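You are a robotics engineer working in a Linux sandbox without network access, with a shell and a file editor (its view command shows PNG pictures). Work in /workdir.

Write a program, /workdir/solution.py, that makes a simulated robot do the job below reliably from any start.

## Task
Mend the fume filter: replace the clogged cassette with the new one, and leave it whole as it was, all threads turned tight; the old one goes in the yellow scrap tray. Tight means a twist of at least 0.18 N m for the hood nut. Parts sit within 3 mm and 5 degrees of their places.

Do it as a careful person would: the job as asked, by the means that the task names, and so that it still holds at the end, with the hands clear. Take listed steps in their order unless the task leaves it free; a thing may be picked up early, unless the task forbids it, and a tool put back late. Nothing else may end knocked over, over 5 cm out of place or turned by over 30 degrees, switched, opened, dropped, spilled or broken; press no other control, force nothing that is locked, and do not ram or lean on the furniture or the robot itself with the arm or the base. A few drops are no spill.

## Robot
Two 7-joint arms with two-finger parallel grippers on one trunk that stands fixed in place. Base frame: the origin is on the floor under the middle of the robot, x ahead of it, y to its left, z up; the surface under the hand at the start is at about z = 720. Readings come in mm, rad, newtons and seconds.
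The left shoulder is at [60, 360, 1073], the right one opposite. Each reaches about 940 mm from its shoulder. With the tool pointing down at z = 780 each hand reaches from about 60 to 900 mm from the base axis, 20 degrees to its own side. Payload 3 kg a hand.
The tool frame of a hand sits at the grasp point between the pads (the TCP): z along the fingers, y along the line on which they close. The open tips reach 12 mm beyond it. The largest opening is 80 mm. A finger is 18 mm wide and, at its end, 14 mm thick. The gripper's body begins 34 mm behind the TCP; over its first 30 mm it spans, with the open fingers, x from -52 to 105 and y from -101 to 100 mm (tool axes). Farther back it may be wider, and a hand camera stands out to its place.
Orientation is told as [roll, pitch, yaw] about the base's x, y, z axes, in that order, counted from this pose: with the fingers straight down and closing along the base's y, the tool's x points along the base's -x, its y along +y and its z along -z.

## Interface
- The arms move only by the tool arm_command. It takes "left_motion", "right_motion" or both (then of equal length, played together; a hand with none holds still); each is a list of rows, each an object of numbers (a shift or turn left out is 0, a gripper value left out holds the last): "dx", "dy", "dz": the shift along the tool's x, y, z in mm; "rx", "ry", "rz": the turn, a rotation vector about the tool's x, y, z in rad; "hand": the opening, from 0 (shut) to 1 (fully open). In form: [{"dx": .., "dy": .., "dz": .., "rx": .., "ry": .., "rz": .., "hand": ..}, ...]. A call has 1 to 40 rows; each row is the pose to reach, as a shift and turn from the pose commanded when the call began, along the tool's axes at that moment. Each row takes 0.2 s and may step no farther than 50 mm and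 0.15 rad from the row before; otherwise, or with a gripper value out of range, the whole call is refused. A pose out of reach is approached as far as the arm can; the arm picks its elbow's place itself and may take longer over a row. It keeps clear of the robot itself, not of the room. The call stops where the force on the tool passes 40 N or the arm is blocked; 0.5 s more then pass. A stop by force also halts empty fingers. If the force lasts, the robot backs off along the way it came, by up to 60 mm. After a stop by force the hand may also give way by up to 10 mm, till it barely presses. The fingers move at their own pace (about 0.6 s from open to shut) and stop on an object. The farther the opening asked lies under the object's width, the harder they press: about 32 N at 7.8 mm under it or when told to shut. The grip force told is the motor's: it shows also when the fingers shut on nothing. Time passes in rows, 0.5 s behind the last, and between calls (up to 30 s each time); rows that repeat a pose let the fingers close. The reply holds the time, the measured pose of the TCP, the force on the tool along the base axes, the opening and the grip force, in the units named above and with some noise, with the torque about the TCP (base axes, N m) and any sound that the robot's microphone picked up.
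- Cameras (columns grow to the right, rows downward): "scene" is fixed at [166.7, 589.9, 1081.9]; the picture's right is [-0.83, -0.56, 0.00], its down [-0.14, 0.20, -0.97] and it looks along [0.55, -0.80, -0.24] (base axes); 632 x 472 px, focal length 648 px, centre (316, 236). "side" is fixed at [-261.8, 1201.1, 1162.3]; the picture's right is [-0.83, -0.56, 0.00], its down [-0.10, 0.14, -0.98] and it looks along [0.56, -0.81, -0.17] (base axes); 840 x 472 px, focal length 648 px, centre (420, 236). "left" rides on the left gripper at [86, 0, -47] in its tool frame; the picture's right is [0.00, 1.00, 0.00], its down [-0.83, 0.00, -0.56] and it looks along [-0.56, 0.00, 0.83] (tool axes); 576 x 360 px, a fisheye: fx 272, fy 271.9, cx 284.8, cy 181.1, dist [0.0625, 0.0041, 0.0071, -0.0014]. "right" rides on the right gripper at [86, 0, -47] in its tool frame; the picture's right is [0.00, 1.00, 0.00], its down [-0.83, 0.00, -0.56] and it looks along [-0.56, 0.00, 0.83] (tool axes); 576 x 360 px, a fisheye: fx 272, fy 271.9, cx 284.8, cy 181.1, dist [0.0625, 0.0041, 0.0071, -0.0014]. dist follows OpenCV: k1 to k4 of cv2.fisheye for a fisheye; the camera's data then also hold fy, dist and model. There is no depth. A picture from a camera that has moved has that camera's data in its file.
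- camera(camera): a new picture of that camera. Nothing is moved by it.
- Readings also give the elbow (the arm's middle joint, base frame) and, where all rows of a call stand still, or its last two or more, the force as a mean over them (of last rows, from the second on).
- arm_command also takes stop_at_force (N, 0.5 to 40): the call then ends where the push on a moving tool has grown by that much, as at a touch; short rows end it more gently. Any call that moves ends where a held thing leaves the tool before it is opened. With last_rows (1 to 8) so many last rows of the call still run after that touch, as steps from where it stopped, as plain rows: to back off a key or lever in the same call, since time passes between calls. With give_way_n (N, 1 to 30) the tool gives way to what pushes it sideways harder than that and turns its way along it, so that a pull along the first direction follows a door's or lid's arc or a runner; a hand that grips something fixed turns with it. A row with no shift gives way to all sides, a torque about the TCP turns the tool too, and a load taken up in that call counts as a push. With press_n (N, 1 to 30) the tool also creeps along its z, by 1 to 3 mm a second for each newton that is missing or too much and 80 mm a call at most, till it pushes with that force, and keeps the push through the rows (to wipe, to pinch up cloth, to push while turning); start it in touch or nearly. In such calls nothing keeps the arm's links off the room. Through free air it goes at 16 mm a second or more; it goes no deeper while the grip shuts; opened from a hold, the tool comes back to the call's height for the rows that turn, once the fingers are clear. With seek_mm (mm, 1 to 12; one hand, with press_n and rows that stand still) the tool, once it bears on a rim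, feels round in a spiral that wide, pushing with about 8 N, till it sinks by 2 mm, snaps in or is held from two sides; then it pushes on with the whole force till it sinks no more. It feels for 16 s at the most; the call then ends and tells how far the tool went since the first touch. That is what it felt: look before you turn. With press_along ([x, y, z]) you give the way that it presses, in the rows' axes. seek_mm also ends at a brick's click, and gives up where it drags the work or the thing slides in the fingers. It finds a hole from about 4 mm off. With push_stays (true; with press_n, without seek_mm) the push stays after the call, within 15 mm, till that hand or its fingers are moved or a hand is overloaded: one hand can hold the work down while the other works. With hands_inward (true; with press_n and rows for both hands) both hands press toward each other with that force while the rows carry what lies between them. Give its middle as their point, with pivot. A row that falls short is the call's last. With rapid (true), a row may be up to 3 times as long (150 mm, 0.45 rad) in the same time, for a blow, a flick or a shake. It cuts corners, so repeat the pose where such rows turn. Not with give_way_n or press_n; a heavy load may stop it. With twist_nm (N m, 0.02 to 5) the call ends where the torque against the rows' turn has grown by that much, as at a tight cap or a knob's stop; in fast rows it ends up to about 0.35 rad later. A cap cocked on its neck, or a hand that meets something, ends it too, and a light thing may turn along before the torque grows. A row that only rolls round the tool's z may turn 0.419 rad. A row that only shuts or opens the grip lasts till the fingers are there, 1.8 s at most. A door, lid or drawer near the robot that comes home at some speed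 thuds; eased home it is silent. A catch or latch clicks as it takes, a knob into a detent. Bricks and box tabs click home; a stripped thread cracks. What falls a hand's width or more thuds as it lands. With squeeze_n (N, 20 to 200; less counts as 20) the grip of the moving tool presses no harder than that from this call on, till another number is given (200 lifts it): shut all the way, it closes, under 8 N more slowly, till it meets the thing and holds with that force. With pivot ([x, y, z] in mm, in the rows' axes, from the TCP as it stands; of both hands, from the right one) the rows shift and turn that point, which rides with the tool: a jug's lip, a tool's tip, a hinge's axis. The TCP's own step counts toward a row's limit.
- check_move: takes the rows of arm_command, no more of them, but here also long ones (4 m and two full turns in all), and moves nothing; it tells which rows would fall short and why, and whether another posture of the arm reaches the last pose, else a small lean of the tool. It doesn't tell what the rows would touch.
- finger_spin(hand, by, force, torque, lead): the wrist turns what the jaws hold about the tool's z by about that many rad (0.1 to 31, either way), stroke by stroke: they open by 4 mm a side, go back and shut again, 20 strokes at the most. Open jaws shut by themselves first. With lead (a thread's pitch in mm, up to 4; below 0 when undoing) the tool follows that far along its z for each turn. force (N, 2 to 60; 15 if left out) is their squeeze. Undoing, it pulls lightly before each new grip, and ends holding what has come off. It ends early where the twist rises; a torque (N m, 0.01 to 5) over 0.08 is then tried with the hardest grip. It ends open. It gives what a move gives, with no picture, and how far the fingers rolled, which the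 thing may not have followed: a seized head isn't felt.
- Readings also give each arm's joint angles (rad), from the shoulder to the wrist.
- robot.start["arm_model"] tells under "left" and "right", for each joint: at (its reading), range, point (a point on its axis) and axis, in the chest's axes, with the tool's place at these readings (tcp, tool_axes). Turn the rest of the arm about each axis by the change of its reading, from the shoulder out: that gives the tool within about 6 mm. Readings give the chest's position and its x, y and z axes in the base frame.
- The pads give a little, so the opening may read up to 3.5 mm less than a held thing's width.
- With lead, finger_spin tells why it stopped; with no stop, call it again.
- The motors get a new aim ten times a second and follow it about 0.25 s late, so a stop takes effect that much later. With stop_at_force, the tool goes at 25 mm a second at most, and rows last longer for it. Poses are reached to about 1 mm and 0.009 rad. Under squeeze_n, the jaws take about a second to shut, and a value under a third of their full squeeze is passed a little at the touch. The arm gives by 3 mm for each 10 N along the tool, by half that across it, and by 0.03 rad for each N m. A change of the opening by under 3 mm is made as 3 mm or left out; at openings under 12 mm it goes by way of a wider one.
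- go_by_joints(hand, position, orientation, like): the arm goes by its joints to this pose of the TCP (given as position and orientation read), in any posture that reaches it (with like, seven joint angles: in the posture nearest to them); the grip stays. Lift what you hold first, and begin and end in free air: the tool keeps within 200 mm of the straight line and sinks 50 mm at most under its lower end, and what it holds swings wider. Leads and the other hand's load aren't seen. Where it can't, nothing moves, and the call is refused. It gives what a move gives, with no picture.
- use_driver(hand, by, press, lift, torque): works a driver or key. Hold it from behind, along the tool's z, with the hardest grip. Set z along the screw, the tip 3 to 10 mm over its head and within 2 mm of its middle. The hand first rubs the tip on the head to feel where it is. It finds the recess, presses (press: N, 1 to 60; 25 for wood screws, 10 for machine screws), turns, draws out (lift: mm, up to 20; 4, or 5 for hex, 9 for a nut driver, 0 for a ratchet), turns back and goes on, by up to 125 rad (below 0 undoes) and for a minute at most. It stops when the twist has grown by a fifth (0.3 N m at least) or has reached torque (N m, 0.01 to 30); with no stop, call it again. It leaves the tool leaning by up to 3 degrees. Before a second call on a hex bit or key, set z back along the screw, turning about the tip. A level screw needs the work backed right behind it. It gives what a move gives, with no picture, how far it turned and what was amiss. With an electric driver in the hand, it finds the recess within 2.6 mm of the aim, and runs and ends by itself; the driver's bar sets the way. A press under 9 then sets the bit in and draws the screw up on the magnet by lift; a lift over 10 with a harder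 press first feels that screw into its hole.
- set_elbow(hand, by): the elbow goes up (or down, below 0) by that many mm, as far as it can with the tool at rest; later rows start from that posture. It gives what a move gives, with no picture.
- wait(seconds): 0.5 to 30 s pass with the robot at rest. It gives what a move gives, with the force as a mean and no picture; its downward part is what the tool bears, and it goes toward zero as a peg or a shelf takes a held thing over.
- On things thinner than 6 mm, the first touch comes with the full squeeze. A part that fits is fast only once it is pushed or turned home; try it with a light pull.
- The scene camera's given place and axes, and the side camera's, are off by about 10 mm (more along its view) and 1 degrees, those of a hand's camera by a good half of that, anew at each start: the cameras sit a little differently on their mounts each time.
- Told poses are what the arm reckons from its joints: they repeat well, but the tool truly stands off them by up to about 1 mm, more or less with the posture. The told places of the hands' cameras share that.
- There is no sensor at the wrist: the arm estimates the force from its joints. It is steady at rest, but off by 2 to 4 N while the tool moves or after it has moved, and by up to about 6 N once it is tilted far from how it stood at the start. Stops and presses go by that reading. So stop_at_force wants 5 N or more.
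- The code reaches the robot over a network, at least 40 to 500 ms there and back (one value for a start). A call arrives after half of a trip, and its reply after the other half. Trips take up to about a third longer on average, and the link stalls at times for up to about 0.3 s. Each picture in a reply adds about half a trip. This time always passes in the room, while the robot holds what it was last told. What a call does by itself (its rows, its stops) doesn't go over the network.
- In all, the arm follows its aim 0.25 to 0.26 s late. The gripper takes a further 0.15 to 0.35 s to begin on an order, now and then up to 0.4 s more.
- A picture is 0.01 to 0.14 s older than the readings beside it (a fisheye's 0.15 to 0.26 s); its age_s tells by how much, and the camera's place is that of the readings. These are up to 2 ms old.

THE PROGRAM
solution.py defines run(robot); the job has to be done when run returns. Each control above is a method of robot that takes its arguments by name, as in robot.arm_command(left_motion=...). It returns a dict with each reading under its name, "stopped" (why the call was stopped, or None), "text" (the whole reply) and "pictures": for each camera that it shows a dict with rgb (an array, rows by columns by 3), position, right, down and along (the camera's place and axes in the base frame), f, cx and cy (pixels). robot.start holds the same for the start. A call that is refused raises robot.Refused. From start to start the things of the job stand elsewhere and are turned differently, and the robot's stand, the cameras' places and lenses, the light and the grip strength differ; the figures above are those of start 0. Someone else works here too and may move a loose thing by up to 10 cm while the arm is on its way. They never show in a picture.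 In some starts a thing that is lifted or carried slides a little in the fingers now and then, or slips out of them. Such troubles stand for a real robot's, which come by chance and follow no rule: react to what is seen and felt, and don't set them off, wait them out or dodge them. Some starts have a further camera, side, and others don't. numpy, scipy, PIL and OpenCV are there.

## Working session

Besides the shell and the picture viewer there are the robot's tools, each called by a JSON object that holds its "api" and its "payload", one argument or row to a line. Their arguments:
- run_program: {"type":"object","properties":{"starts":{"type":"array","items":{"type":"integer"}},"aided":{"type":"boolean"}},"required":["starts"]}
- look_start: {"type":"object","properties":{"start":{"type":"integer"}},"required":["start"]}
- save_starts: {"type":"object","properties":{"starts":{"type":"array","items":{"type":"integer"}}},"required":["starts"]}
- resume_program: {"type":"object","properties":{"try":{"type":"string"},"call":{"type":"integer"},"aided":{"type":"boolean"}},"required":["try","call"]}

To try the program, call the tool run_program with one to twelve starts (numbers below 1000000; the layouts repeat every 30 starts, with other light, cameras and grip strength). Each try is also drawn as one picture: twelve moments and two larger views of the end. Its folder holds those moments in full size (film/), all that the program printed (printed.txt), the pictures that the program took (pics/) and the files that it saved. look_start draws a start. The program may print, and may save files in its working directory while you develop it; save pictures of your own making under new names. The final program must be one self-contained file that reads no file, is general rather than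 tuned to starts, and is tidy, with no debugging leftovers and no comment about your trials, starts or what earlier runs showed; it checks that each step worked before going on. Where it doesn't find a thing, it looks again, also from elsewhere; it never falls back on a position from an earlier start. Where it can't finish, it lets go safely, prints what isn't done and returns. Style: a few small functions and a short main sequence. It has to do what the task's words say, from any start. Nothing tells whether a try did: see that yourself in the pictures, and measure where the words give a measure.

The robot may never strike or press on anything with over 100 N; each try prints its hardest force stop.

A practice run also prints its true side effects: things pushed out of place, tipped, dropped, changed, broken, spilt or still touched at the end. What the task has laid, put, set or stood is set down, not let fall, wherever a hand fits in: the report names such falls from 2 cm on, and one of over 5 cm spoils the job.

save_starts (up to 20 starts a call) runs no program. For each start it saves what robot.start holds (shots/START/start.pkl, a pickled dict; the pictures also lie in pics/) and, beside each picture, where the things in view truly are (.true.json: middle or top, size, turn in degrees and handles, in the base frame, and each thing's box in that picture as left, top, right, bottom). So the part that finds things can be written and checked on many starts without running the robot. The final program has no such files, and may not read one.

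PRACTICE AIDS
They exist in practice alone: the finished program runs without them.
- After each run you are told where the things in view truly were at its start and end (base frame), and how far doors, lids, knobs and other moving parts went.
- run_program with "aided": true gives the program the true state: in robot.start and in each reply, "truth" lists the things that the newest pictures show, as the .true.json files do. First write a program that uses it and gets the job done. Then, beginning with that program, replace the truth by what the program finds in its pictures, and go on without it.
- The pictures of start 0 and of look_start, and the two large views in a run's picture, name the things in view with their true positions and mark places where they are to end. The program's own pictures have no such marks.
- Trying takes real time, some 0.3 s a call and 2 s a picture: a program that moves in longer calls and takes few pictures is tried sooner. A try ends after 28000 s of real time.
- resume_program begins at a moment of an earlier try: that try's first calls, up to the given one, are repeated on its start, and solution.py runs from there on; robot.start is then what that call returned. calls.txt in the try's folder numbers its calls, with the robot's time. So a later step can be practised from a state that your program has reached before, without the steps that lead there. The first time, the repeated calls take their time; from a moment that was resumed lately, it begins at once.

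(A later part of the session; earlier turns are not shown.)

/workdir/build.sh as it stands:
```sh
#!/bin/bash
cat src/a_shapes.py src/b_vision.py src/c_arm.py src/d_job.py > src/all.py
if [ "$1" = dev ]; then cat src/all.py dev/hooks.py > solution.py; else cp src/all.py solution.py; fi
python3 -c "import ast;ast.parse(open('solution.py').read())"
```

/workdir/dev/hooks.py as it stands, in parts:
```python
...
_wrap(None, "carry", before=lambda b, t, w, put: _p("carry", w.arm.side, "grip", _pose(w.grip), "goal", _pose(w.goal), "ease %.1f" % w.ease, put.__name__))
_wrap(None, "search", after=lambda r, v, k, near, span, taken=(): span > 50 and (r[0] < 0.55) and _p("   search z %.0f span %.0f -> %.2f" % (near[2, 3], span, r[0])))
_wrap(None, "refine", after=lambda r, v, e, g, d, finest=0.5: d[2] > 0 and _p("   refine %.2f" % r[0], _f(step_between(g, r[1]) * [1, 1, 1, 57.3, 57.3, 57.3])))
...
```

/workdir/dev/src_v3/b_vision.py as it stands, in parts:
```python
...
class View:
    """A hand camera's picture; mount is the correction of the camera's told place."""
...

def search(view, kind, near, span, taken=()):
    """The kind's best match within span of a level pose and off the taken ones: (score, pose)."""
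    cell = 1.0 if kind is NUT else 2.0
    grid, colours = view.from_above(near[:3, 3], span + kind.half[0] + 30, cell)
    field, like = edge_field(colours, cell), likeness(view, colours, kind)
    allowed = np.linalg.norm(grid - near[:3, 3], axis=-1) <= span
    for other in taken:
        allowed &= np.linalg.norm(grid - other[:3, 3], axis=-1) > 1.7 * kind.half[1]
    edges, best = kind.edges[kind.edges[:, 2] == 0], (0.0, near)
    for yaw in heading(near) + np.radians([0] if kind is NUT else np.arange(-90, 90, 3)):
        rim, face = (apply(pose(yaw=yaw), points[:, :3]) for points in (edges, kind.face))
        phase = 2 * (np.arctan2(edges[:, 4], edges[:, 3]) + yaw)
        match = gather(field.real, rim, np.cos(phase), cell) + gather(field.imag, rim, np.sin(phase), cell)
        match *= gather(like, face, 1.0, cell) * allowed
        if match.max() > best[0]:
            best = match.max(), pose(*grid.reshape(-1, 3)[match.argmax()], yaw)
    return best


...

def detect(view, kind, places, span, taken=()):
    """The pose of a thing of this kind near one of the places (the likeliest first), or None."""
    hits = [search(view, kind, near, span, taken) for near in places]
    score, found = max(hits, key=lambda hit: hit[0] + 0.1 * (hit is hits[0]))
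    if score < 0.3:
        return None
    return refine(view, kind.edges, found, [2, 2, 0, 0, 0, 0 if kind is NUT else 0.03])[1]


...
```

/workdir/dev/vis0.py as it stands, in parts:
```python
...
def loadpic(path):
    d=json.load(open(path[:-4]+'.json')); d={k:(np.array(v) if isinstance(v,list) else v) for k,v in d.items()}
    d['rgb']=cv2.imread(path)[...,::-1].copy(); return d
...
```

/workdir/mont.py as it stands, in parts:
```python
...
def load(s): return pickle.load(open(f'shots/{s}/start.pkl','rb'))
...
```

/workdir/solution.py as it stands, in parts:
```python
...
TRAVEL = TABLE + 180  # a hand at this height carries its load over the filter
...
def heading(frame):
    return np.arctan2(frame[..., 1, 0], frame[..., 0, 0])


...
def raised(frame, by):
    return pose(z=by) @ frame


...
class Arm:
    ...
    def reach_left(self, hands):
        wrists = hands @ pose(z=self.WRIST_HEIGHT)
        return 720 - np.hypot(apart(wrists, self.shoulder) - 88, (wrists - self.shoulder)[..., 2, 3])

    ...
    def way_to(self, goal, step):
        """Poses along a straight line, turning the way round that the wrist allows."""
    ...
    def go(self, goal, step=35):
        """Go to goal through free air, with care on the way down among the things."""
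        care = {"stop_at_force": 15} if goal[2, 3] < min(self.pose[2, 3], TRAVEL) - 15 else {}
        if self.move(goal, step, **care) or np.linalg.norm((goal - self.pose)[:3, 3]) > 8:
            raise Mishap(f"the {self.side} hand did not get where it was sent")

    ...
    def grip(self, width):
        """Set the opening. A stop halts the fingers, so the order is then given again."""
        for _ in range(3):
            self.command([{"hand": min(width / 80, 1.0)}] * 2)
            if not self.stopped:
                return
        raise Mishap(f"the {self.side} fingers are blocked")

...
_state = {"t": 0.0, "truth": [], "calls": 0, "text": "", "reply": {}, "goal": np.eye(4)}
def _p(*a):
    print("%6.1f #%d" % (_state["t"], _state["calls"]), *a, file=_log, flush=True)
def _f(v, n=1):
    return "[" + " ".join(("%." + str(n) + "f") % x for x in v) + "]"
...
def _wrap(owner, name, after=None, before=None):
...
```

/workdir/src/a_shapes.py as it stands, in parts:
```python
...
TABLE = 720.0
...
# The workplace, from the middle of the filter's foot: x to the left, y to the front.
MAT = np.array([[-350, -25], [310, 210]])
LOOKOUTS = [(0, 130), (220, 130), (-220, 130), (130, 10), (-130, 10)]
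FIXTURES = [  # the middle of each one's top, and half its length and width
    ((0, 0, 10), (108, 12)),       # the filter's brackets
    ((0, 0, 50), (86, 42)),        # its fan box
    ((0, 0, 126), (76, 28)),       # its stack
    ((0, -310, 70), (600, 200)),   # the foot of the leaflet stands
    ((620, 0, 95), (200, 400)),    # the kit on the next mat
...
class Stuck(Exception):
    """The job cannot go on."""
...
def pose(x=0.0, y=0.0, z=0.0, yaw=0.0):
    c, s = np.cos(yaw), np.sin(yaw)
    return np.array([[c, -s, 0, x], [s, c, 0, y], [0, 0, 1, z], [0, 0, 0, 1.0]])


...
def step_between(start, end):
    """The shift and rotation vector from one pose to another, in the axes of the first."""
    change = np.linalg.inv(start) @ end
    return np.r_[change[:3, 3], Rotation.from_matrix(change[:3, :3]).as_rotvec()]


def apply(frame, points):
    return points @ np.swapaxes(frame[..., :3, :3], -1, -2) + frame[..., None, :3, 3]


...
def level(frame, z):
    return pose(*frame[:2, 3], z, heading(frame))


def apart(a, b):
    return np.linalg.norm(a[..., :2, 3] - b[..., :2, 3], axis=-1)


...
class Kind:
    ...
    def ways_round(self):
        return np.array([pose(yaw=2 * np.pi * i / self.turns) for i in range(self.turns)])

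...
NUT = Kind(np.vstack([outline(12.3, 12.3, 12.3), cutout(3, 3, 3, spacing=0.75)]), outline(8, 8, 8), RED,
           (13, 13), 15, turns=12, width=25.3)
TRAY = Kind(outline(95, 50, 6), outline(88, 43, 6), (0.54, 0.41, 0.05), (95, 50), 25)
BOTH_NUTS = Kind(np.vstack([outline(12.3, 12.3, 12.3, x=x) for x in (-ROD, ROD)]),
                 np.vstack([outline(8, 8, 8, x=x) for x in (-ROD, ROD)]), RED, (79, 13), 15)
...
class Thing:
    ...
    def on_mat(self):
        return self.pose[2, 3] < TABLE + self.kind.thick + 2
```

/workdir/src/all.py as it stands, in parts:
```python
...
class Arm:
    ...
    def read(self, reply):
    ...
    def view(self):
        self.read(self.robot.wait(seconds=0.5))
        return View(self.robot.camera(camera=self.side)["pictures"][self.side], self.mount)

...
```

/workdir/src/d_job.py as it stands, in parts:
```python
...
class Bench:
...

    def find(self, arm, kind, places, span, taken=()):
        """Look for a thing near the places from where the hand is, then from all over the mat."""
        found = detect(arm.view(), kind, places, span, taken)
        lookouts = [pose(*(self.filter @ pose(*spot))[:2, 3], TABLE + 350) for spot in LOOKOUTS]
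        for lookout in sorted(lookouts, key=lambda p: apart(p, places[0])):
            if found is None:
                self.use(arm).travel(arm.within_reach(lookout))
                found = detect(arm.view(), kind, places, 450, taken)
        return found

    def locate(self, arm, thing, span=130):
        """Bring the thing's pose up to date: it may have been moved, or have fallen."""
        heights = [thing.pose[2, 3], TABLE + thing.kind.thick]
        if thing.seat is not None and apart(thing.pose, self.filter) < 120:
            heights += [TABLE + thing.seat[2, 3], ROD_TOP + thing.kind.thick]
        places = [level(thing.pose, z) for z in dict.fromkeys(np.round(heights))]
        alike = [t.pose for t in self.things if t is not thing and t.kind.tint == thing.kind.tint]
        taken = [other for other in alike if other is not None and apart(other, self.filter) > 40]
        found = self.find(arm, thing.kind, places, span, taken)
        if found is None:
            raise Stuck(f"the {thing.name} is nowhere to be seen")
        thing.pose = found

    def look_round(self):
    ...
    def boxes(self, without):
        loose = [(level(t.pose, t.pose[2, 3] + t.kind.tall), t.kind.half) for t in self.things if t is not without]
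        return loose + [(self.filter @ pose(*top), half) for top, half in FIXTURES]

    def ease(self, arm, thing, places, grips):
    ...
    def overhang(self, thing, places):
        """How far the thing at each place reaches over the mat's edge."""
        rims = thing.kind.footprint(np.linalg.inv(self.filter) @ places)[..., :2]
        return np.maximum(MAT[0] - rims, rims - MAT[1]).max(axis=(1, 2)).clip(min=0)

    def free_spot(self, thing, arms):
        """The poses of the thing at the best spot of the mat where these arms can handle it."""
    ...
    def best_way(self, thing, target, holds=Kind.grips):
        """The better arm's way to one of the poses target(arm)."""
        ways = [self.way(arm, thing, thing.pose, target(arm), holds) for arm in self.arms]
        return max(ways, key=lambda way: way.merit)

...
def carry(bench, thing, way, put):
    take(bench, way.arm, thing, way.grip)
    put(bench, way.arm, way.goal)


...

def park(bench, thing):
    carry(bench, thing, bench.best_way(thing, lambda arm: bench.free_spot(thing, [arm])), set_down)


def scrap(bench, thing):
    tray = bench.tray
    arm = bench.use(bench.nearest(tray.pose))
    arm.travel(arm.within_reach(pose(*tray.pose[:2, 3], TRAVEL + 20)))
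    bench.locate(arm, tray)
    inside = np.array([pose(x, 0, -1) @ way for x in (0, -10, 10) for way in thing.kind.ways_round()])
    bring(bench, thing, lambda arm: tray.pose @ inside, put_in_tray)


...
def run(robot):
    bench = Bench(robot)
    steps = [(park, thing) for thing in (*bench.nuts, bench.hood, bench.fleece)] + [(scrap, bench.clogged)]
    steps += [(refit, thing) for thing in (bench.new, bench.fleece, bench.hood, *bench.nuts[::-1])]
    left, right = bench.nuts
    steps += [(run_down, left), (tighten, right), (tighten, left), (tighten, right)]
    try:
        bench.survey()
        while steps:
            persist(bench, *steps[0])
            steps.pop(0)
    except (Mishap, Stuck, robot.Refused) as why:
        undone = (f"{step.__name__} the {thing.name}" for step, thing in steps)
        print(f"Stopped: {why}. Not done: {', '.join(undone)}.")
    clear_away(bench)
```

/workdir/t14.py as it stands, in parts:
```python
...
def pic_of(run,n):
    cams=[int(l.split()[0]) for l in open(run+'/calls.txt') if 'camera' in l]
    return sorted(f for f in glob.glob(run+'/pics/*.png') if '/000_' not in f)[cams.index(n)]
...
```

{"api": "run_program", "payload": {
  "starts": [131,135,136,128],
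  "aided": true
}}

```text
start 131: the program ran to its end; ended at 1370 s after 352 calls; force stops 0; side effects: none; picture: runs/028_start131/film.png
truly, at the start (base frame, mm): carbon cassette middle [775.0, 70.0, 780.0], turned -90.0 degrees; new cassette middle [748.0, 282.0, 730.0], turned -2.0 degrees; fleece cassette middle [775.0, 70.0, 820.0], turned -90.0 degrees; inlet hood middle [775.0, 70.0, 847.0], turned -90.0 degrees; hood nut middle [775.0, 136.0, 845.0], turned -90.0 degrees; hood nut middle [775.0, 4.0, 845.0], turned -90.0 degrees; clogged cassette middle [775.0, 70.0, 800.0], turned -90.0 degrees; yellow scrap tray top [752.0, -142.0, 724.0], turned -60.0 degrees; yellow scrap tray middle [752.0, -142.0, 732.0], turned -60.0 degrees; vacuum former sheet frame middle [705.0, -630.0, 1023.0], slid to 190.0 (shut 0.0, open 190.0)
truly, at the end (base frame, mm): carbon cassette middle [775.0, 70.0, 780.0], turned -90.0 degrees; new cassette middle [775.0, 69.0, 800.0], turned -90.0 degrees; fleece cassette middle [774.0, 70.0, 820.0], turned -90.0 degrees; inlet hood middle [774.0, 70.0, 847.0], turned -90.0 degrees; hood nut middle [775.0, 136.0, 845.0], turned -123.0 degrees; hood nut middle [775.0, 4.0, 845.0], turned -100.0 degrees; clogged cassette middle [751.0, -142.0, 734.0], turned 120.0 degrees; yellow scrap tray top [751.0, -142.0, 724.0], turned -60.0 degrees; vacuum former sheet frame middle [705.0, -630.0, 1023.0], slid to 190.0 (shut 0.0, open 190.0)
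truly, parts that move: vacuum former sheet frame slides from 0 (shut) to 190 (open) mm: 190 at the start, 190 to 190 on the way, 190 at the end

start 135: the program ran to its end; ended at 1492 s after 389 calls; force stops 0; side effects: none; picture: runs/028_start135/film.png
truly, at the start (base frame, mm): carbon cassette middle [675.0, 20.0, 780.0], turned -90.0 degrees; new cassette middle [578.0, 231.0, 730.0], turned 165.0 degrees; fleece cassette middle [675.0, 20.0, 820.0], turned -90.0 degrees; inlet hood middle [675.0, 20.0, 847.0], turned -90.0 degrees; hood nut middle [675.0, 86.0, 845.0], turned -90.0 degrees; hood nut middle [675.0, -46.0, 845.0], turned -90.0 degrees; clogged cassette middle [675.0, 20.0, 800.0], turned -90.0 degrees; yellow scrap tray top [644.0, -232.0, 724.0], turned -119.0 degrees; yellow scrap tray middle [644.0, -232.0, 732.0], turned -119.0 degrees; whale rib middle [575.0, 444.0, 770.0], turned -90.0 degrees; whale rib middle [574.0, 408.0, 750.0], turned -90.0 degrees; leaflet middle [861.0, 300.0, 853.0], turned 90.0 degrees; whale rib middle [575.0, 480.0, 757.0], turned -90.0 degrees; leaflet middle [859.0, -140.0, 853.0], turned -89.0 degrees; vacuum former sheet frame middle [605.0, -680.0, 1023.0], slid to 190.0 (shut 0.0, open 190.0); rib comb middle [575.0, 480.0, 729.0], turned -90.0 degrees
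truly, at the end (base frame, mm): carbon cassette middle [675.0, 20.0, 780.0], turned -90.0 degrees; new cassette middle [675.0, 21.0, 800.0], turned 90.0 degrees; fleece cassette middle [676.0, 20.0, 820.0], turned -90.0 degrees; inlet hood middle [676.0, 19.0, 847.0], turned -90.0 degrees; hood nut middle [675.0, 86.0, 845.0], turned -164.0 degrees; hood nut middle [675.0, -46.0, 845.0], turned -131.0 degrees; clogged cassette middle [644.0, -232.0, 734.0], turned -119.0 degrees; yellow scrap tray top [644.0, -232.0, 724.0], turned -119.0 degrees; whale rib middle [575.0, 444.0, 770.0], turned -90.0 degrees; whale rib middle [574.0, 408.0, 750.0], turned -90.0 degrees; vacuum former sheet frame middle [605.0, -680.0, 1023.0], slid to 190.0 (shut 0.0, open 190.0); whale rib middle [575.0, 480.0, 757.0], turned -90.0 degrees; whale rib middle [575.0, 552.0, 766.0], turned -90.0 degrees; whale rib middle [575.0, 516.0, 743.0], turned -90.0 degrees; rib comb middle [575.0, 480.0, 729.0], turned -90.0 degrees
truly, parts that move: vacuum former sheet frame slides from 0 (shut) to 190 (open) mm: 190 at the start, 190 to 190 on the way, 190 at the end
Trying again: something lies where the inlet hood was to go.
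Trying again: the new cassette has moved.
Trying again: a hood nut still turns.

start 136: the program ran to its end; ended at 1328 s after 344 calls; force stops 0; side effects: none; picture: runs/028_start136/film.png
truly, at the start (base frame, mm): carbon cassette middle [675.0, 120.0, 780.0], turned -90.0 degrees; new cassette middle [593.0, 308.0, 730.0], turned 37.0 degrees; fleece cassette middle [675.0, 120.0, 820.0], turned -90.0 degrees; inlet hood middle [675.0, 120.0, 847.0], turned -90.0 degrees; hood nut middle [675.0, 186.0, 845.0], turned -90.0 degrees; hood nut middle [675.0, 54.0, 845.0], turned -90.0 degrees; clogged cassette middle [675.0, 120.0, 800.0], turned -90.0 degrees; yellow scrap tray top [610.0, -87.0, 724.0], turned -67.0 degrees; yellow scrap tray middle [610.0, -87.0, 732.0], turned -67.0 degrees; leaflet middle [859.0, -38.0, 853.0], turned -90.0 degrees; vacuum former sheet frame middle [605.0, -580.0, 1023.0], slid to 190.0 (shut 0.0, open 190.0)
truly, at the end (base frame, mm): carbon cassette middle [675.0, 120.0, 780.0], turned -90.0 degrees; new cassette middle [674.0, 121.0, 800.0], turned -90.0 degrees; fleece cassette middle [675.0, 120.0, 820.0], turned -90.0 degrees; inlet hood middle [676.0, 121.0, 847.0], turned -90.0 degrees; hood nut middle [675.0, 186.0, 845.0], turned -69.0 degrees; hood nut middle [675.0, 54.0, 845.0], turned -158.0 degrees; clogged cassette middle [608.0, -86.0, 734.0], turned -68.0 degrees; yellow scrap tray top [609.0, -87.0, 724.0], turned -67.0 degrees; vacuum former sheet frame middle [605.0, -580.0, 1023.0], slid to 190.0 (shut 0.0, open 190.0); whale rib middle [575.0, 544.0, 770.0], turned -90.0 degrees; whale rib middle [574.0, 508.0, 750.0], turned -90.0 degrees
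truly, parts that move: vacuum former sheet frame slides from 0 (shut) to 190 (open) mm: 190 at the start, 190 to 190 on the way, 190 at the end
Trying again: the inlet hood has moved.

start 128: the program ran to its end; ended at 692 s after 185 calls; force stops 0; side effects: none; picture: runs/028_start128/film.png
truly, at the start (base frame, mm): carbon cassette middle [775.0, 20.0, 780.0], turned -90.0 degrees; new cassette middle [792.0, 314.0, 730.0], turned 88.0 degrees; fleece cassette middle [775.0, 20.0, 820.0], turned -90.0 degrees; inlet hood middle [775.0, 20.0, 847.0], turned -90.0 degrees; hood nut middle [775.0, 86.0, 845.0], turned -90.0 degrees; hood nut middle [775.0, -46.0, 845.0], turned -90.0 degrees; clogged cassette middle [775.0, 20.0, 800.0], turned -90.0 degrees; yellow scrap tray top [653.0, -207.0, 724.0], turned -108.0 degrees; whale rib middle [674.0, 408.0, 750.0], turned -90.0 degrees; yellow scrap tray middle [653.0, -207.0, 732.0], turned -108.0 degrees; whale rib middle [675.0, 444.0, 770.0], turned -90.0 degrees; vacuum former sheet frame middle [705.0, -680.0, 1023.0], slid to 190.0 (shut 0.0, open 190.0)
truly, at the end (base frame, mm): carbon cassette middle [775.0, 20.0, 780.0], turned -90.0 degrees; new cassette middle [792.0, 314.0, 730.0], turned 88.0 degrees; fleece cassette middle [775.0, 20.0, 820.0], turned -90.0 degrees; inlet hood middle [775.0, 20.0, 847.0], turned -90.0 degrees; hood nut middle [591.0, -120.0, 727.0], turned -90.0 degrees; hood nut middle [640.0, -171.0, 731.0], turned -130.0 degrees; clogged cassette middle [775.0, 20.0, 800.0], turned -90.0 degrees; yellow scrap tray top [653.0, -206.0, 724.0], turned -107.0 degrees
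truly, parts that move: vacuum former sheet frame slides from 0 (shut) to 190 (open) mm: 190 at the start, 190 to 190 on the way, 190 at the end
Trying again: the hood nut slipped out of the fingers.
Trying again: the hood nut slipped out of the fingers.
Trying again: the hood nut slipped out of the fingers.
Trying again: the right hand did not get where it was sent.
Trying again: the right hand did not get where it was sent.
Trying again: the right hand did not get where it was sent.
Trying again: the right hand did not get where it was sent.
Trying again: the right hand did not get where it was sent.
Trying again: the right hand did not get where it was sent.
Trying again: the right hand did not get where it was sent.
Stopped: no try with the hood nut worked. Not done: park the hood nut, park the inlet hood, park the fleece cassette, scrap the clogged cassette, refit the new cassette, refit the fleece cassette, refit the inlet hood, refit the hood nut, refit the hood nut, run_down the hood nut, tighten the hood nut, tighten the hood nut, tighten the hood nut.
```

```bash
cd /workdir; sed -n '/#7[0-9] =====/,$p' runs/028_start128/log.txt | cut -c1-185 | head -90
```

```text
(no output)
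```

```bash
cd /workdir; grep -B8 -A12 "something lies" runs/028_start135/log.txt | cut -c1-175; echo ...; grep -E "way_out|moved" runs/028*/log.txt | cut -c1-200; echo; sed -n '/run_down/,$p' runs/028_start135/log.txt | grep -E "spin|=====|!!" | cut -c1-175; sed -n '/run_down/,$p' runs/028_start136/log.txt | grep -E "spin|=====|!!" | cut -c1-175
```

```text
 572.8 #107    search z 728 span 130 -> 0.24
 572.8 #107    search z 854 span 130 -> 0.38
 572.8 #107   locate inlet hood [675.2 21.1 838.0][0.0 0.0 89.9] est-true [0.2 1.1 0.0] dyaw -0.1 tilt 0
 579.3 #110   lower False off [0.1 -0.6 0.2] F[-0.2 0.5 2.6] M[0.00 -0.02 -0.01] w 58.8 
 582.4 #112   taken F[-0.9 -0.8 -0.4] M[0.18 -0.07 0.02] w 35.0 est-true [0.4 1.4 -0.7] dyaw -0.2 tilt 0
 590.8 #116    refine 0.50 [2.1 0.1 0.2 0.0 -2.4 -0.5]
 592.3 #117   hold_over slide 3.5 hold [-0.0 -0.0 -15.0][0.0 0.0 -180.0] est-true [-0.7 1.0 -0.8] dyaw -0.2 tilt 0
 593.9 #118   lower True off [0.3 0.4 29.2] F[0.6 -0.6 0.8] M[0.20 -0.08 0.11] w 35.0 est-true [-1.1 1.0 -0.8] dyaw -0.2 tilt 0
 593.9 #118 !! Mishap something lies where the inlet hood was to go in set_down
 593.9 #118 --- recover inlet hood
 608.1 #123    refine 0.51 [0.8 -0.7 0.8 -0.0 0.2 -0.9]
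 609.6 #124   hold_over slide 1.7 hold [-0.0 -0.0 -15.0][0.0 0.0 -180.0] est-true [-0.2 1.0 -0.6] dyaw -0.4 tilt 1
 612.8 #125   lower True off [0.7 -0.5 9.4] F[-0.4 -0.7 0.7] M[0.06 -0.04 -0.05] w 35.0 est-true [-0.4 1.2 -0.6] dyaw -0.0 tilt 0
 616.6 #129   locate inlet hood [500.4 -250.2 728.0][0.0 0.0 89.9] est-true [-0.6 0.8 0.0] dyaw -0.1 tilt 0
 616.6 #129 carry right grip [0.0 0.0 15.0][0.0 0.0 0.0] goal [499.9 -249.3 728.0][0.0 0.0 89.9] ease 10.0 set_down
 624.7 #131   go short [380.0 350.0 1100.0][0.0 0.0 0.0] [381.1 349.7 1102.7][-0.3 -0.2 0.1]
 635.5 #136   locate inlet hood [501.2 -250.4 728.0][0.0 0.0 90.5] est-true [0.2 0.6 0.0] dyaw 0.5 tilt 0
 641.1 #139   lower False off [0.4 0.5 0.4] F[0.7 0.3 1.1] M[-0.09 -0.15 0.12] w 58.8 
 646.8 #141   taken F[-0.4 -0.3 -0.5] M[-0.27 -0.16 -0.01] w 35.0 est-true [-0.5 1.3 0.1] dyaw -0.4 tilt 0
 653.2 #144    refine 0.61 [0.6 -1.1 0.5 0.0 -2.5 -0.1]
 654.8 #145   hold_over slide 3.2 hold [0.0 0.0 -15.0][0.0 0.0 0.0] est-true [0.0 0.9 0.3] dyaw 0.3 tilt 0
...
runs/028_start128/log.txt: 341.2 #85   way_out left [8.7 5.0 12.0][0.0 0.0 -150.0] goal [674.8 111.8 735.0][0.0 0.0 142.4] ease 10.0
runs/028_start135/log.txt: 765.1 #204 !! Mishap the new cassette has moved in approach
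runs/028_start136/log.txt: 770.9 #220 !! Mishap the inlet hood has moved in approach

 995.4 #315 ===== run_down hood nut
1072.6 #321   spin 31 rolled 19.897 7  [675.5 85.0 851.6][-0.4 -0.2 119.6] [(61, 848), (156, 851)] 
1142.9 #324   spin 31 rolled 15.917 7 the twist at the wrist rose to the torqu [674.9 85.4 851.9][0.3 0.4 -148.3] [(-148, 845), (156, 851)] 
1147.9 #325 ===== tighten hood nut
1225.9 #332   spin 31 rolled 19.024 7  [674.1 -46.6 851.9][-0.4 0.2 -100.3] [(-148, 845), (140, 848)] 
1305.2 #335   spin 31 rolled 16.389 8 the twist at the wrist rose to the torqu [674.6 -47.0 850.8][0.0 0.6 74.8] [(-148, 845), (-105, 845)] 
1323.2 #340   spin 0.6 rolled 0.017 2 the twist at the wrist rose to the torqu [675.5 -45.3 853.6][0.1 0.0 64.2] [(-148, 845), (-116, 845)] 
1326.0 #343 ===== tighten hood nut
1365.6 #349   spin 31 rolled 4.206 4 the twist at the wrist rose to the torqu [675.3 85.2 855.6][0.0 -0.1 -60.8] [(-150, 845), (-116, 845)] 
1378.6 #354   spin 0.6 rolled 0.593 1  [674.7 85.6 853.6][0.1 0.0 -58.2] [(-164, 845), (-116, 845)] 
1378.6 #354 !! Mishap a hood nut still turns in tighten
1403.0 #363   spin 31 rolled 0.035 2 the twist at the wrist rose to the torqu [675.5 85.4 853.9][-0.0 -0.4 -15.8] [(-164, 845), (-116, 845)] 
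1420.7 #368   spin 0.6 rolled 0.017 2 the twist at the wrist rose to the torqu [675.5 85.3 854.1][-0.1 -0.1 -25.8] [(-164, 845), (-116, 845)] 
1423.5 #371 ===== tighten hood nut
1462.4 #377   spin 31 rolled 2.129 4 the twist at the wrist rose to the torqu [674.5 -46.4 853.6][-0.1 0.0 -2.8] [(-164, 845), (-117, 845)] 
1481.2 #382   spin 0.6 rolled 0.017 2 the twist at the wrist rose to the torqu [675.8 -45.6 854.0][-0.1 0.2 35.4] [(-164, 845), (-131, 845)] 
 904.8 #288 ===== run_down hood nut
 978.7 #293   spin 31 rolled 18.85 7  [675.2 185.8 851.6][-0.6 -0.1 120.2] [(-149, 848), (125, 851)] 
1057.9 #296   spin 31 rolled 16.668 8 the twist at the wrist rose to the torqu [675.2 185.5 852.1][-0.0 0.8 -88.5] [(-58, 845), (125, 851)] 
1059.5 #297 ===== tighten hood nut
1132.9 #303   spin 31 rolled 19.373 7  [675.2 53.5 852.0][0.7 -0.2 119.3] [(-57, 845), (90, 848)] 
1211.6 #306   spin 31 rolled 16.301 8 the twist at the wrist rose to the torqu [675.1 53.8 851.2][0.1 0.2 -84.7] [(-57, 845), (-145, 845)] 
1231.3 #311   spin 0.6 rolled 0.035 2 the twist at the wrist rose to the torqu [674.5 54.6 854.1][0.1 0.0 -55.4] [(-57, 845), (-147, 845)] 
1233.9 #314 ===== tighten hood nut
1253.7 #319   spin 31 rolled 0.017 2 the twist at the wrist rose to the torqu [674.4 187.0 854.1][0.0 0.1 -60.0] [(-60, 845), (-147, 845)] 
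1271.8 #324   spin 0.6 rolled 0.244 2 the twist at the wrist rose to the torqu [675.2 185.9 854.2][0.2 -0.2 -99.7] [(-69, 845), (-147, 845)] 
1274.4 #327 ===== tighten hood nut
1297.1 #332   spin 31 rolled 1.047 3 the twist at the wrist rose to the torqu [675.3 54.3 853.4][-0.2 -0.1 -122.0] [(-69, 845), (-152, 845)] 
1317.1 #337   spin 0.6 rolled 0.017 2 the twist at the wrist rose to the torqu [674.8 53.7 854.4][0.1 0.3 -99.1] [(-69, 845), (-158, 845)] 
```

```bash
cd /workdir; awk '/===== park/{n++} n>=1' runs/028_start128/log.txt | grep -v "search\|spin -31" | cut -c1-165 | head -64
```

```text
  72.7 #44 ===== park hood nut
  72.7 #44 carry left grip [0.0 0.0 0.0][0.0 0.0 -150.0] goal [770.6 170.7 735.0][0.0 0.0 60.2] ease 10.0 set_down
  87.6 #48   locate hood nut [776.0 86.9 853.0][0.0 0.0 90.2] est-true [1.0 0.9 0.5] dyaw 0.2 tilt 0
  93.0 #51   lower False off [0.2 0.2 -0.2] F[-0.3 -1.0 0.5] M[0.16 -0.06 0.13] w 49.0 
  96.0 #53   move {'stop_at_force': 6} True [775.7 86.8 852.8][-0.1 -0.2 -59.9] F[0.4 -1.3 0.9] M[0.12 0.13 0.25] w 25.1
 172.6 #56   move {'stop_at_force': 6} True [775.8 86.9 854.7][-0.5 0.7 90.8] F[-1.8 -1.8 -0.2] M[0.06 -0.11 -0.02] w 25.1
 238.0 #59   move {'stop_at_force': 6} True [776.0 86.4 855.8][-0.5 0.3 91.3] F[0.9 -2.1 -1.2] M[0.14 0.23 -0.15] w 25.1
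 300.7 #61   taken F[-0.7 -0.9 -1.2] M[-0.03 -0.06 0.04] w 25.1 est-true [1.0 1.0 -1.5] dyaw -0.5 tilt 1
 306.1 #62 STOP stopped in row 24 (left hand): the held thing left the tool; the commanded pose is now the measured one
 306.1 #62 SOUND ['heard: thud']
 306.1 #62 !! Mishap the hood nut slipped out of the fingers in move
 306.1 #62 --- recover hood nut
 308.7 #65   locate hood nut [718.6 202.4 735.0][0.0 0.0 83.3] est-true [1.6 0.4 0.5] dyaw -8.7 tilt 0
 308.7 #65 carry left grip [0.0 0.0 0.0][0.0 0.0 180.0] goal [671.2 20.3 735.0][0.0 0.0 -179.8] ease 10.0 set_down
 319.6 #70   locate hood nut [718.0 202.8 735.0][0.0 0.0 83.3] est-true [1.0 0.8 0.5] dyaw -8.7 tilt 0
 324.7 #73   lower False off [-0.5 0.1 -0.4] F[-1.0 0.8 0.6] M[-0.18 -0.06 0.11] w 49.0 
 330.2 #75   taken F[-1.0 0.7 -1.7] M[-0.25 -0.15 0.00] w 25.5 est-true [0.5 0.9 -0.4] dyaw -8.7 tilt 0
 332.7 #76 STOP stopped in row 10 (left hand): the held thing left the tool; the commanded pose is now the measured one
 332.7 #76 SOUND ['heard: thud']
 332.7 #76 !! Mishap the hood nut slipped out of the fingers in move
 332.7 #76 --- recover hood nut
 335.4 #79   locate hood nut [694.8 111.8 735.0][0.0 0.0 142.4] est-true [0.8 0.8 0.5] dyaw 25.4 tilt 0
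 337.2 #81   locate hood nut [694.8 111.8 735.0][0.0 0.0 142.4] est-true [0.8 0.8 0.5] dyaw 25.4 tilt 0
 338.8 #83   locate new cassette [792.4 315.0 740.0][0.0 0.0 87.9] est-true [0.4 1.0 0.0] dyaw -0.1 tilt 0
 341.2 #85   locate scrap tray [656.0 -205.1 745.0][0.0 0.0 73.6] est-true [3.0 1.9 0.5] dyaw 1.6 tilt 0
 341.2 #85   way_out left [8.7 5.0 12.0][0.0 0.0 -150.0] goal [674.8 111.8 735.0][0.0 0.0 142.4] ease 10.0
 351.7 #90   locate hood nut [694.6 111.9 735.0][0.0 0.0 142.4] est-true [0.6 0.9 0.5] dyaw 25.4 tilt 0
 357.1 #92   lower True off [0.4 0.2 6.4] F[0.1 -1.1 -0.6] M[-0.02 0.02 0.15] w 12.0 
 358.7 #93   move {'press_n': 5} False [667.2 113.7 747.6][-0.2 -0.5 -7.5] F[2.0 -1.6 5.5] M[0.16 -0.02 0.04] w 12.0
 360.2 #94   go short [667.2 113.7 802.6][-0.2 -0.5 -7.5] [665.0 113.0 798.8][-0.1 -0.1 -7.6]
 361.3 #96   locate hood nut [675.6 112.3 735.0][0.0 0.0 142.4] est-true [0.6 0.3 0.5] dyaw 25.4 tilt 0
 361.3 #96 carry left grip [0.0 0.0 0.0][0.0 0.0 -150.0] goal [591.8 -120.0 735.0][0.0 0.0 120.2] ease 9.4 set_down
 366.5 #100   locate hood nut [675.6 112.5 735.0][0.0 0.0 142.4] est-true [0.6 0.5 0.5] dyaw 25.4 tilt 0
 371.5 #103   lower False off [-0.0 0.6 -0.4] F[-1.4 -1.1 -0.7] M[0.00 -0.10 0.04] w 49.0 
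 377.0 #105   taken F[-0.8 0.3 -1.7] M[-0.11 0.04 -0.03] w 24.8 est-true [1.0 0.6 3.2] dyaw 30.5 tilt 0
 386.5 #109    refine 0.72 [-0.2 0.3 -3.3 0.0 0.0 -0.0]
 387.9 #110   hold_over slide 3.3 hold [-0.0 -0.0 0.0][0.0 0.0 150.0] est-true [0.6 -0.2 2.7] dyaw 30.4 tilt 0
 390.6 #111   lower True off [0.4 -0.4 15.5] F[-1.1 1.4 -0.9] M[-0.15 -0.07 0.16] w 24.8 est-true [1.2 -0.4 5.0] dyaw 30.4 tilt 0
 394.4 #115   locate hood nut [592.0 -120.0 735.0][0.0 0.0 120.4] est-true [1.0 -0.0 0.5] dyaw 30.4 tilt 0
 394.4 #115 ===== park hood nut
 394.4 #115 carry right grip [0.0 0.0 0.0][0.0 0.0 -30.0] goal [762.1 -179.3 735.0][0.0 0.0 30.2] ease 10.0 set_down
 401.3 #117   go short [380.0 350.0 1100.0][0.0 0.0 0.0] [381.1 351.4 1098.0][-0.5 0.1 -0.4]
 408.0 #121   locate hood nut [775.8 -46.2 853.0][0.0 0.0 90.2] est-true [0.8 -0.2 0.5] dyaw 0.2 tilt 0
 413.4 #124   lower False off [-0.3 -0.5 -0.1] F[1.3 -0.7 0.5] M[0.13 0.27 0.09] w 49.0 
 416.7 #126   move {'stop_at_force': 6} True [775.0 -46.4 852.9][-0.3 0.1 60.2] F[1.6 0.6 0.4] M[0.04 0.33 0.07] w 25.1
 487.1 #129   move {'stop_at_force': 6} True [774.9 -46.4 854.9][-0.5 -0.2 -129.8] F[2.0 0.1 0.7] M[-0.22 0.23 0.03] w 25.1
 551.6 #132   move {'stop_at_force': 6} True [775.4 -46.1 857.3][0.6 -0.6 -139.8] F[0.1 0.6 -0.7] M[-0.14 0.23 -0.03] w 25.1
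 611.9 #134   taken F[0.3 0.6 -1.3] M[-0.07 0.03 -0.20] w 25.1 est-true [0.3 -0.4 0.6] dyaw 0.7 tilt 2
 620.2 #136 STOP stopped in row 10 (right hand): the held thing left the tool; the commanded pose is now the measured one
 620.2 #136 SOUND ['heard: thud, thud']
 620.2 #136 !! Mishap the hood nut slipped out of the fingers in move
 620.2 #136 --- recover hood nut
 627.0 #142   locate hood nut [1010.6 -139.0 735.0][0.0 0.0 30.0] est-true [370.6 32.0 -3.5] dyaw -20.0 tilt 0
 627.0 #142 carry right grip [0.0 0.0 0.0][0.0 0.0 30.0] goal [752.4 -259.3 735.0][0.0 0.0 30.2] ease -177.5 set_down
 630.8 #143 !! Mishap the right hand did not get where it was sent in go
 630.8 #143 --- recover hood nut
 633.2 #146   locate hood nut [1002.1 -130.6 735.0][0.0 0.0 30.0] est-true [362.1 40.4 -3.5] dyaw -20.0 tilt 0
 639.2 #151   locate hood nut [642.2 -170.2 735.0][0.0 0.0 120.4] est-true [2.2 0.8 -3.5] dyaw 70.4 tilt 0
 641.2 #153   locate hood nut [1049.0 -108.9 735.0][0.0 0.0 30.0] est-true [409.0 62.1 -3.5] dyaw -20.0 tilt 0
 642.8 #155   locate new cassette [794.0 316.7 740.0][0.0 0.0 87.7] est-true [2.0 2.7 0.0] dyaw -0.3 tilt 0
 645.3 #157   locate scrap tray [653.5 -205.9 745.0][0.0 0.0 72.7] est-true [0.5 0.1 0.5] dyaw -0.3 tilt 0
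 645.3 #157 carry right grip [0.0 0.0 0.0][0.0 0.0 30.0] goal [752.4 -259.3 735.0][0.0 0.0 30.2] ease -221.6 set_down
 651.3 #158 !! Mishap the right hand did not get where it was sent in go
 651.3 #158 --- recover hood nut
```

```bash
cd /workdir; python3 - <<'EOF'
def rep(a,b):
    global s
    assert s.count(a)==1,a
    s=s.replace(a,b)
p='src/a_shapes.py'; s=open(p).read()
rep('''MAT = np.array([[-350, -25], [310, 210]])
''','''MAT = np.array([[-350, -25], [310, 210]])     # where things are set down
WITHIN = np.array([[-390, -105], [420, 260]])  # where they are looked for
'''.replace("]])     #","]])      #"))
rep('''BOTH_NUTS = Kind(''','''TRAY_FLOOR = 4
TRAY_WALLS = [((92, 0), (3, 50)), ((-92, 0), (3, 50)), ((0, 47), (95, 3)), ((0, -47), (95, 3))]
BOTH_NUTS = Kind(''')
open(p,'w').write(s)

p='src/b_vision.py'; s=open(p).read()
rep('''def search(view, kind, near, span, taken=()):
    """The kind's best match within span of a level pose and off the taken ones: (score, pose)."""''','''def search(view, kind, near, span, may_lie=None):
    """The kind's best match within span of a level pose, where it may lie: (score, pose)."""''')
rep('''    for other in taken:
        allowed &= np.linalg.norm(grid - other[:3, 3], axis=-1) > 1.7 * kind.half[1]
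''','''    if may_lie:
        allowed &= may_lie(grid)
''')
rep("def detect(view, kind, places, span, taken=()):","def detect(view, kind, places, span, may_lie=None):")
rep("search(view, kind, near, span, taken) for","search(view, kind, near, span, may_lie) for")
open(p,'w').write(s)

p='src/d_job.py'; s=open(p).read()
rep("def find(self, arm, kind, places, span, taken=()):","def find(self, arm, kind, places, span, may_lie=None):")
rep("detect(arm.view(), kind, places, span, taken)","detect(arm.view(), kind, places, span, may_lie)")
rep("detect(arm.view(), kind, places, 450, taken)","detect(arm.view(), kind, places, 450, may_lie)")
rep('''    def locate(self, arm, thing, span=130):
''','''    def may_lie(self, thing, points):
        """Tells for each point whether it is on the bench and not taken by a thing of the same colour."""
        flat = apply(np.linalg.inv(self.filter), points)[..., :2]
        free = ((flat > WITHIN[0]) & (flat < WITHIN[1])).all(-1)
        for other in self.things:
            alike = other is not thing and other.kind.tint == thing.kind.tint
            if alike and other.pose is not None and apart(other.pose, self.filter) > 40:
                free &= np.linalg.norm(points - other.pose[:3, 3], axis=-1) > 1.7 * thing.kind.half[1]
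        return free

    def locate(self, arm, thing, span=130):
''')
rep('''        alike = [t.pose for t in self.things if t is not thing and t.kind.tint == thing.kind.tint]
        taken = [other for other in alike if other is not None and apart(other, self.filter) > 40]
        found = self.find(arm, thing.kind, places, span, taken)
        if found is None:
            raise Stuck(f"the {thing.name} is nowhere to be seen")
        thing.pose = found
''','''        found = self.find(arm, thing.kind, places, span, lambda points: self.may_lie(thing, points))
        if found is None:
            raise Stuck(f"the {thing.name} is nowhere to be seen")
        in_tray = thing is not self.tray and (abs(step_between(self.tray.pose, found)[:2]) < TRAY.half).all()
        thing.pose = level(found, TABLE + TRAY_FLOOR + thing.kind.thick) if in_tray else found
''')
rep('''        return loose + [(self.filter @ pose(*top), half) for top, half in FIXTURES]
''','''        walls = [(self.tray.pose @ pose(*top), half) for top, half in TRAY_WALLS if without.kind is NUT]
        return loose + walls + [(self.filter @ pose(*top), half) for top, half in FIXTURES]
''')
rep('''def park(bench, thing):
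    carry(bench, thing, bench.best_way(thing, lambda arm: bench.free_spot(thing, [arm])), set_down)
''','''def park(bench, thing):
    if not thing.on_mat() or bench.overhang(thing, thing.pose[None])[0] > 5:
        carry(bench, thing, bench.best_way(thing, lambda arm: bench.free_spot(thing, [arm])), set_down)
    bench.booked.pop(thing, None)
''')
rep("inside = np.array([pose(x, 0, -1) @ way for x in (0, -10, 10) for way in thing.kind.ways_round()])",
    "z = TRAY_FLOOR + thing.kind.thick - TRAY.thick\n    inside = np.array([pose(x, 0, z) @ way for x in (0, -10, 10) for way in thing.kind.ways_round()])")
rep('''undone = (f"{step.__name__} the {thing.name}" for step, thing in steps)''','''undone = (f"{step.__name__.replace('_', ' ')} the {thing.name}" for step, thing in steps)''')
open(p,'w').write(s)
s=open('dev/hooks.py').read()
s=s.replace("near, span, taken=():","near, span, may_lie=None:")
open('dev/hooks.py','w').write(s)
EOF
cat dev/drop.py; ./build.sh; cat > t23.py <<'EOF'
exec(open('t14.py').read().split("def holds")[0])
run='runs/028_start128'
L=open(run+'/log.txt').read().splitlines(); mounts=[np.array([float(x) for x in re.search(r'\[(.*?)\]',l).group(1).split()])/[1,1,1,57.3,57.3,57.3] for l in L if ' mount ' in l]
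F=pose(775,20,720,np.pi/2)
def ml(points):
    flat=apply(np.linalg.inv(F),points)[...,:2]; return ((flat>WITHIN[0])&(flat<WITHIN[1])).all(-1)&(np.linalg.norm(points-[592,-120,735],axis=-1)>22)
ims=[]
for n,span in ((139,130),(142,450)):
    p=loadpic(pic_of(run,n)); v=View(p,mounts[0]); ims.append(p['rgb'])
    for z in (735,739,853):
        sc,f=search(v,NUT,pose(763,-170,z),span,ml); print(n,z,round(sc,2),f[:3,3])
cv2.imwrite('/tmp/a.png',np.hstack(ims)[...,::-1])
EOF
python3 t23.py
```

```text
# ---- drop each load once per step
_rng = np.random.default_rng(int(__import__("time").time()))
_dropped = set()
_wrap(None, "persist", before=lambda b, s, t: _state.__setitem__("step", (s.__name__, id(t))))
_rise = Arm.rise
def _rise_drop(arm, z=TRAVEL):
    if arm.load and _state["step"] not in _dropped:
        _dropped.add(_state["step"])
        h = _rng.uniform(20, 55)
        arm.go(raised(arm.pose, h), 10)
        _p("DROP", arm.load.name, "from +%.0f" % h)
        arm.robot.arm_command(**{arm.side + "_motion": [{"hand": (arm.width + 6) / 80}] * 2})
        arm.grip(0)
    _rise(arm, z)
Arm.rise = _rise_drop
139 735 0.01 [ 719. -136.  735.]
139 739 0.01 [ 718. -137.  739.]
139 853 0.05 [ 875. -142.  853.]
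142 735 0.01 [ 668. -305.  735.]
142 739 0.01 [ 668. -303.  739.]
142 853 0.03 [ 879. -166.  853.]
```

View /tmp/a.png

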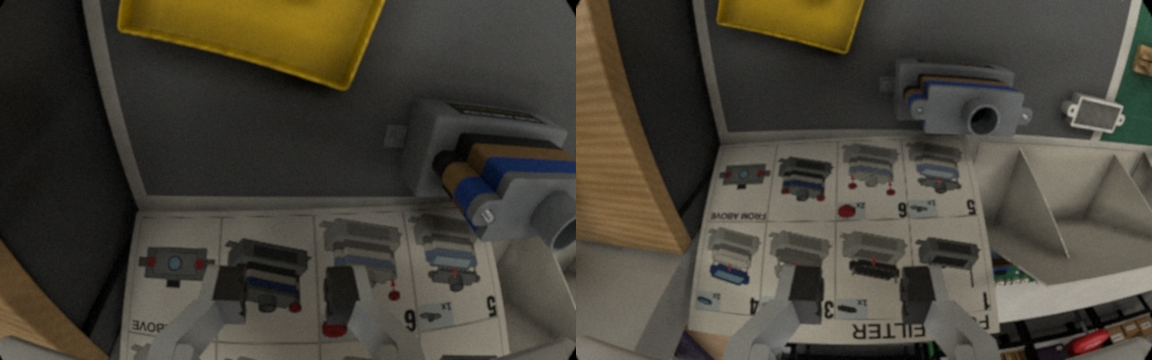

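```bash
cd /workdir; cat > dev/drop2.py <<'EOF'

# ---- drop loads from the travel height, somewhere on the way
_rng = np.random.default_rng(int(__import__("time").time() * 1000) % 100000)
_dropped = set()
_wrap(None, "persist", before=lambda b, s, t: _state.update(step=(s.__name__, id(t)), bench=b))
_travel = Arm.travel
def _travel_drop(arm, goal):
    if arm.load and _state["step"] not in _dropped:
        _dropped.add(_state["step"]); b = _state["bench"]
        over = pose(*(b.tray.pose @ pose(_rng.uniform(-60, 60), _rng.uniform(-25, 25)))[:2, 3], TRAVEL, heading(arm.pose))
        if arm.load is b.nuts[1] and _state["step"][0] == "park" and arm.reach_left(over) > 5:
            at = over
        elif _rng.random() < 0.45:
            way = arm.way_to(raised(goal, TRAVEL - goal[2, 3]), 10); at = way[int(len(way) * _rng.uniform(0.15, 1))]
        else:
            return _travel(arm, goal)
        arm.go(at, 25)
        _p("DROP", _state["step"][0], arm.load.name, "at", _f((np.linalg.inv(b.filter) @ at)[:2, 3], 0), "tray" if at is over else "")
        arm.robot.arm_command(**{arm.side + "_motion": [{"hand": (arm.width + 6) / 80}] * 2})
        r = arm.robot.wait(seconds=1); name = arm.load.name
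        arm.grip(0)
    _travel(arm, goal)
Arm.travel = _travel_drop
EOF
./build.sh dev; cat dev/drop2.py >> solution.py
```

```text
(no output)
```

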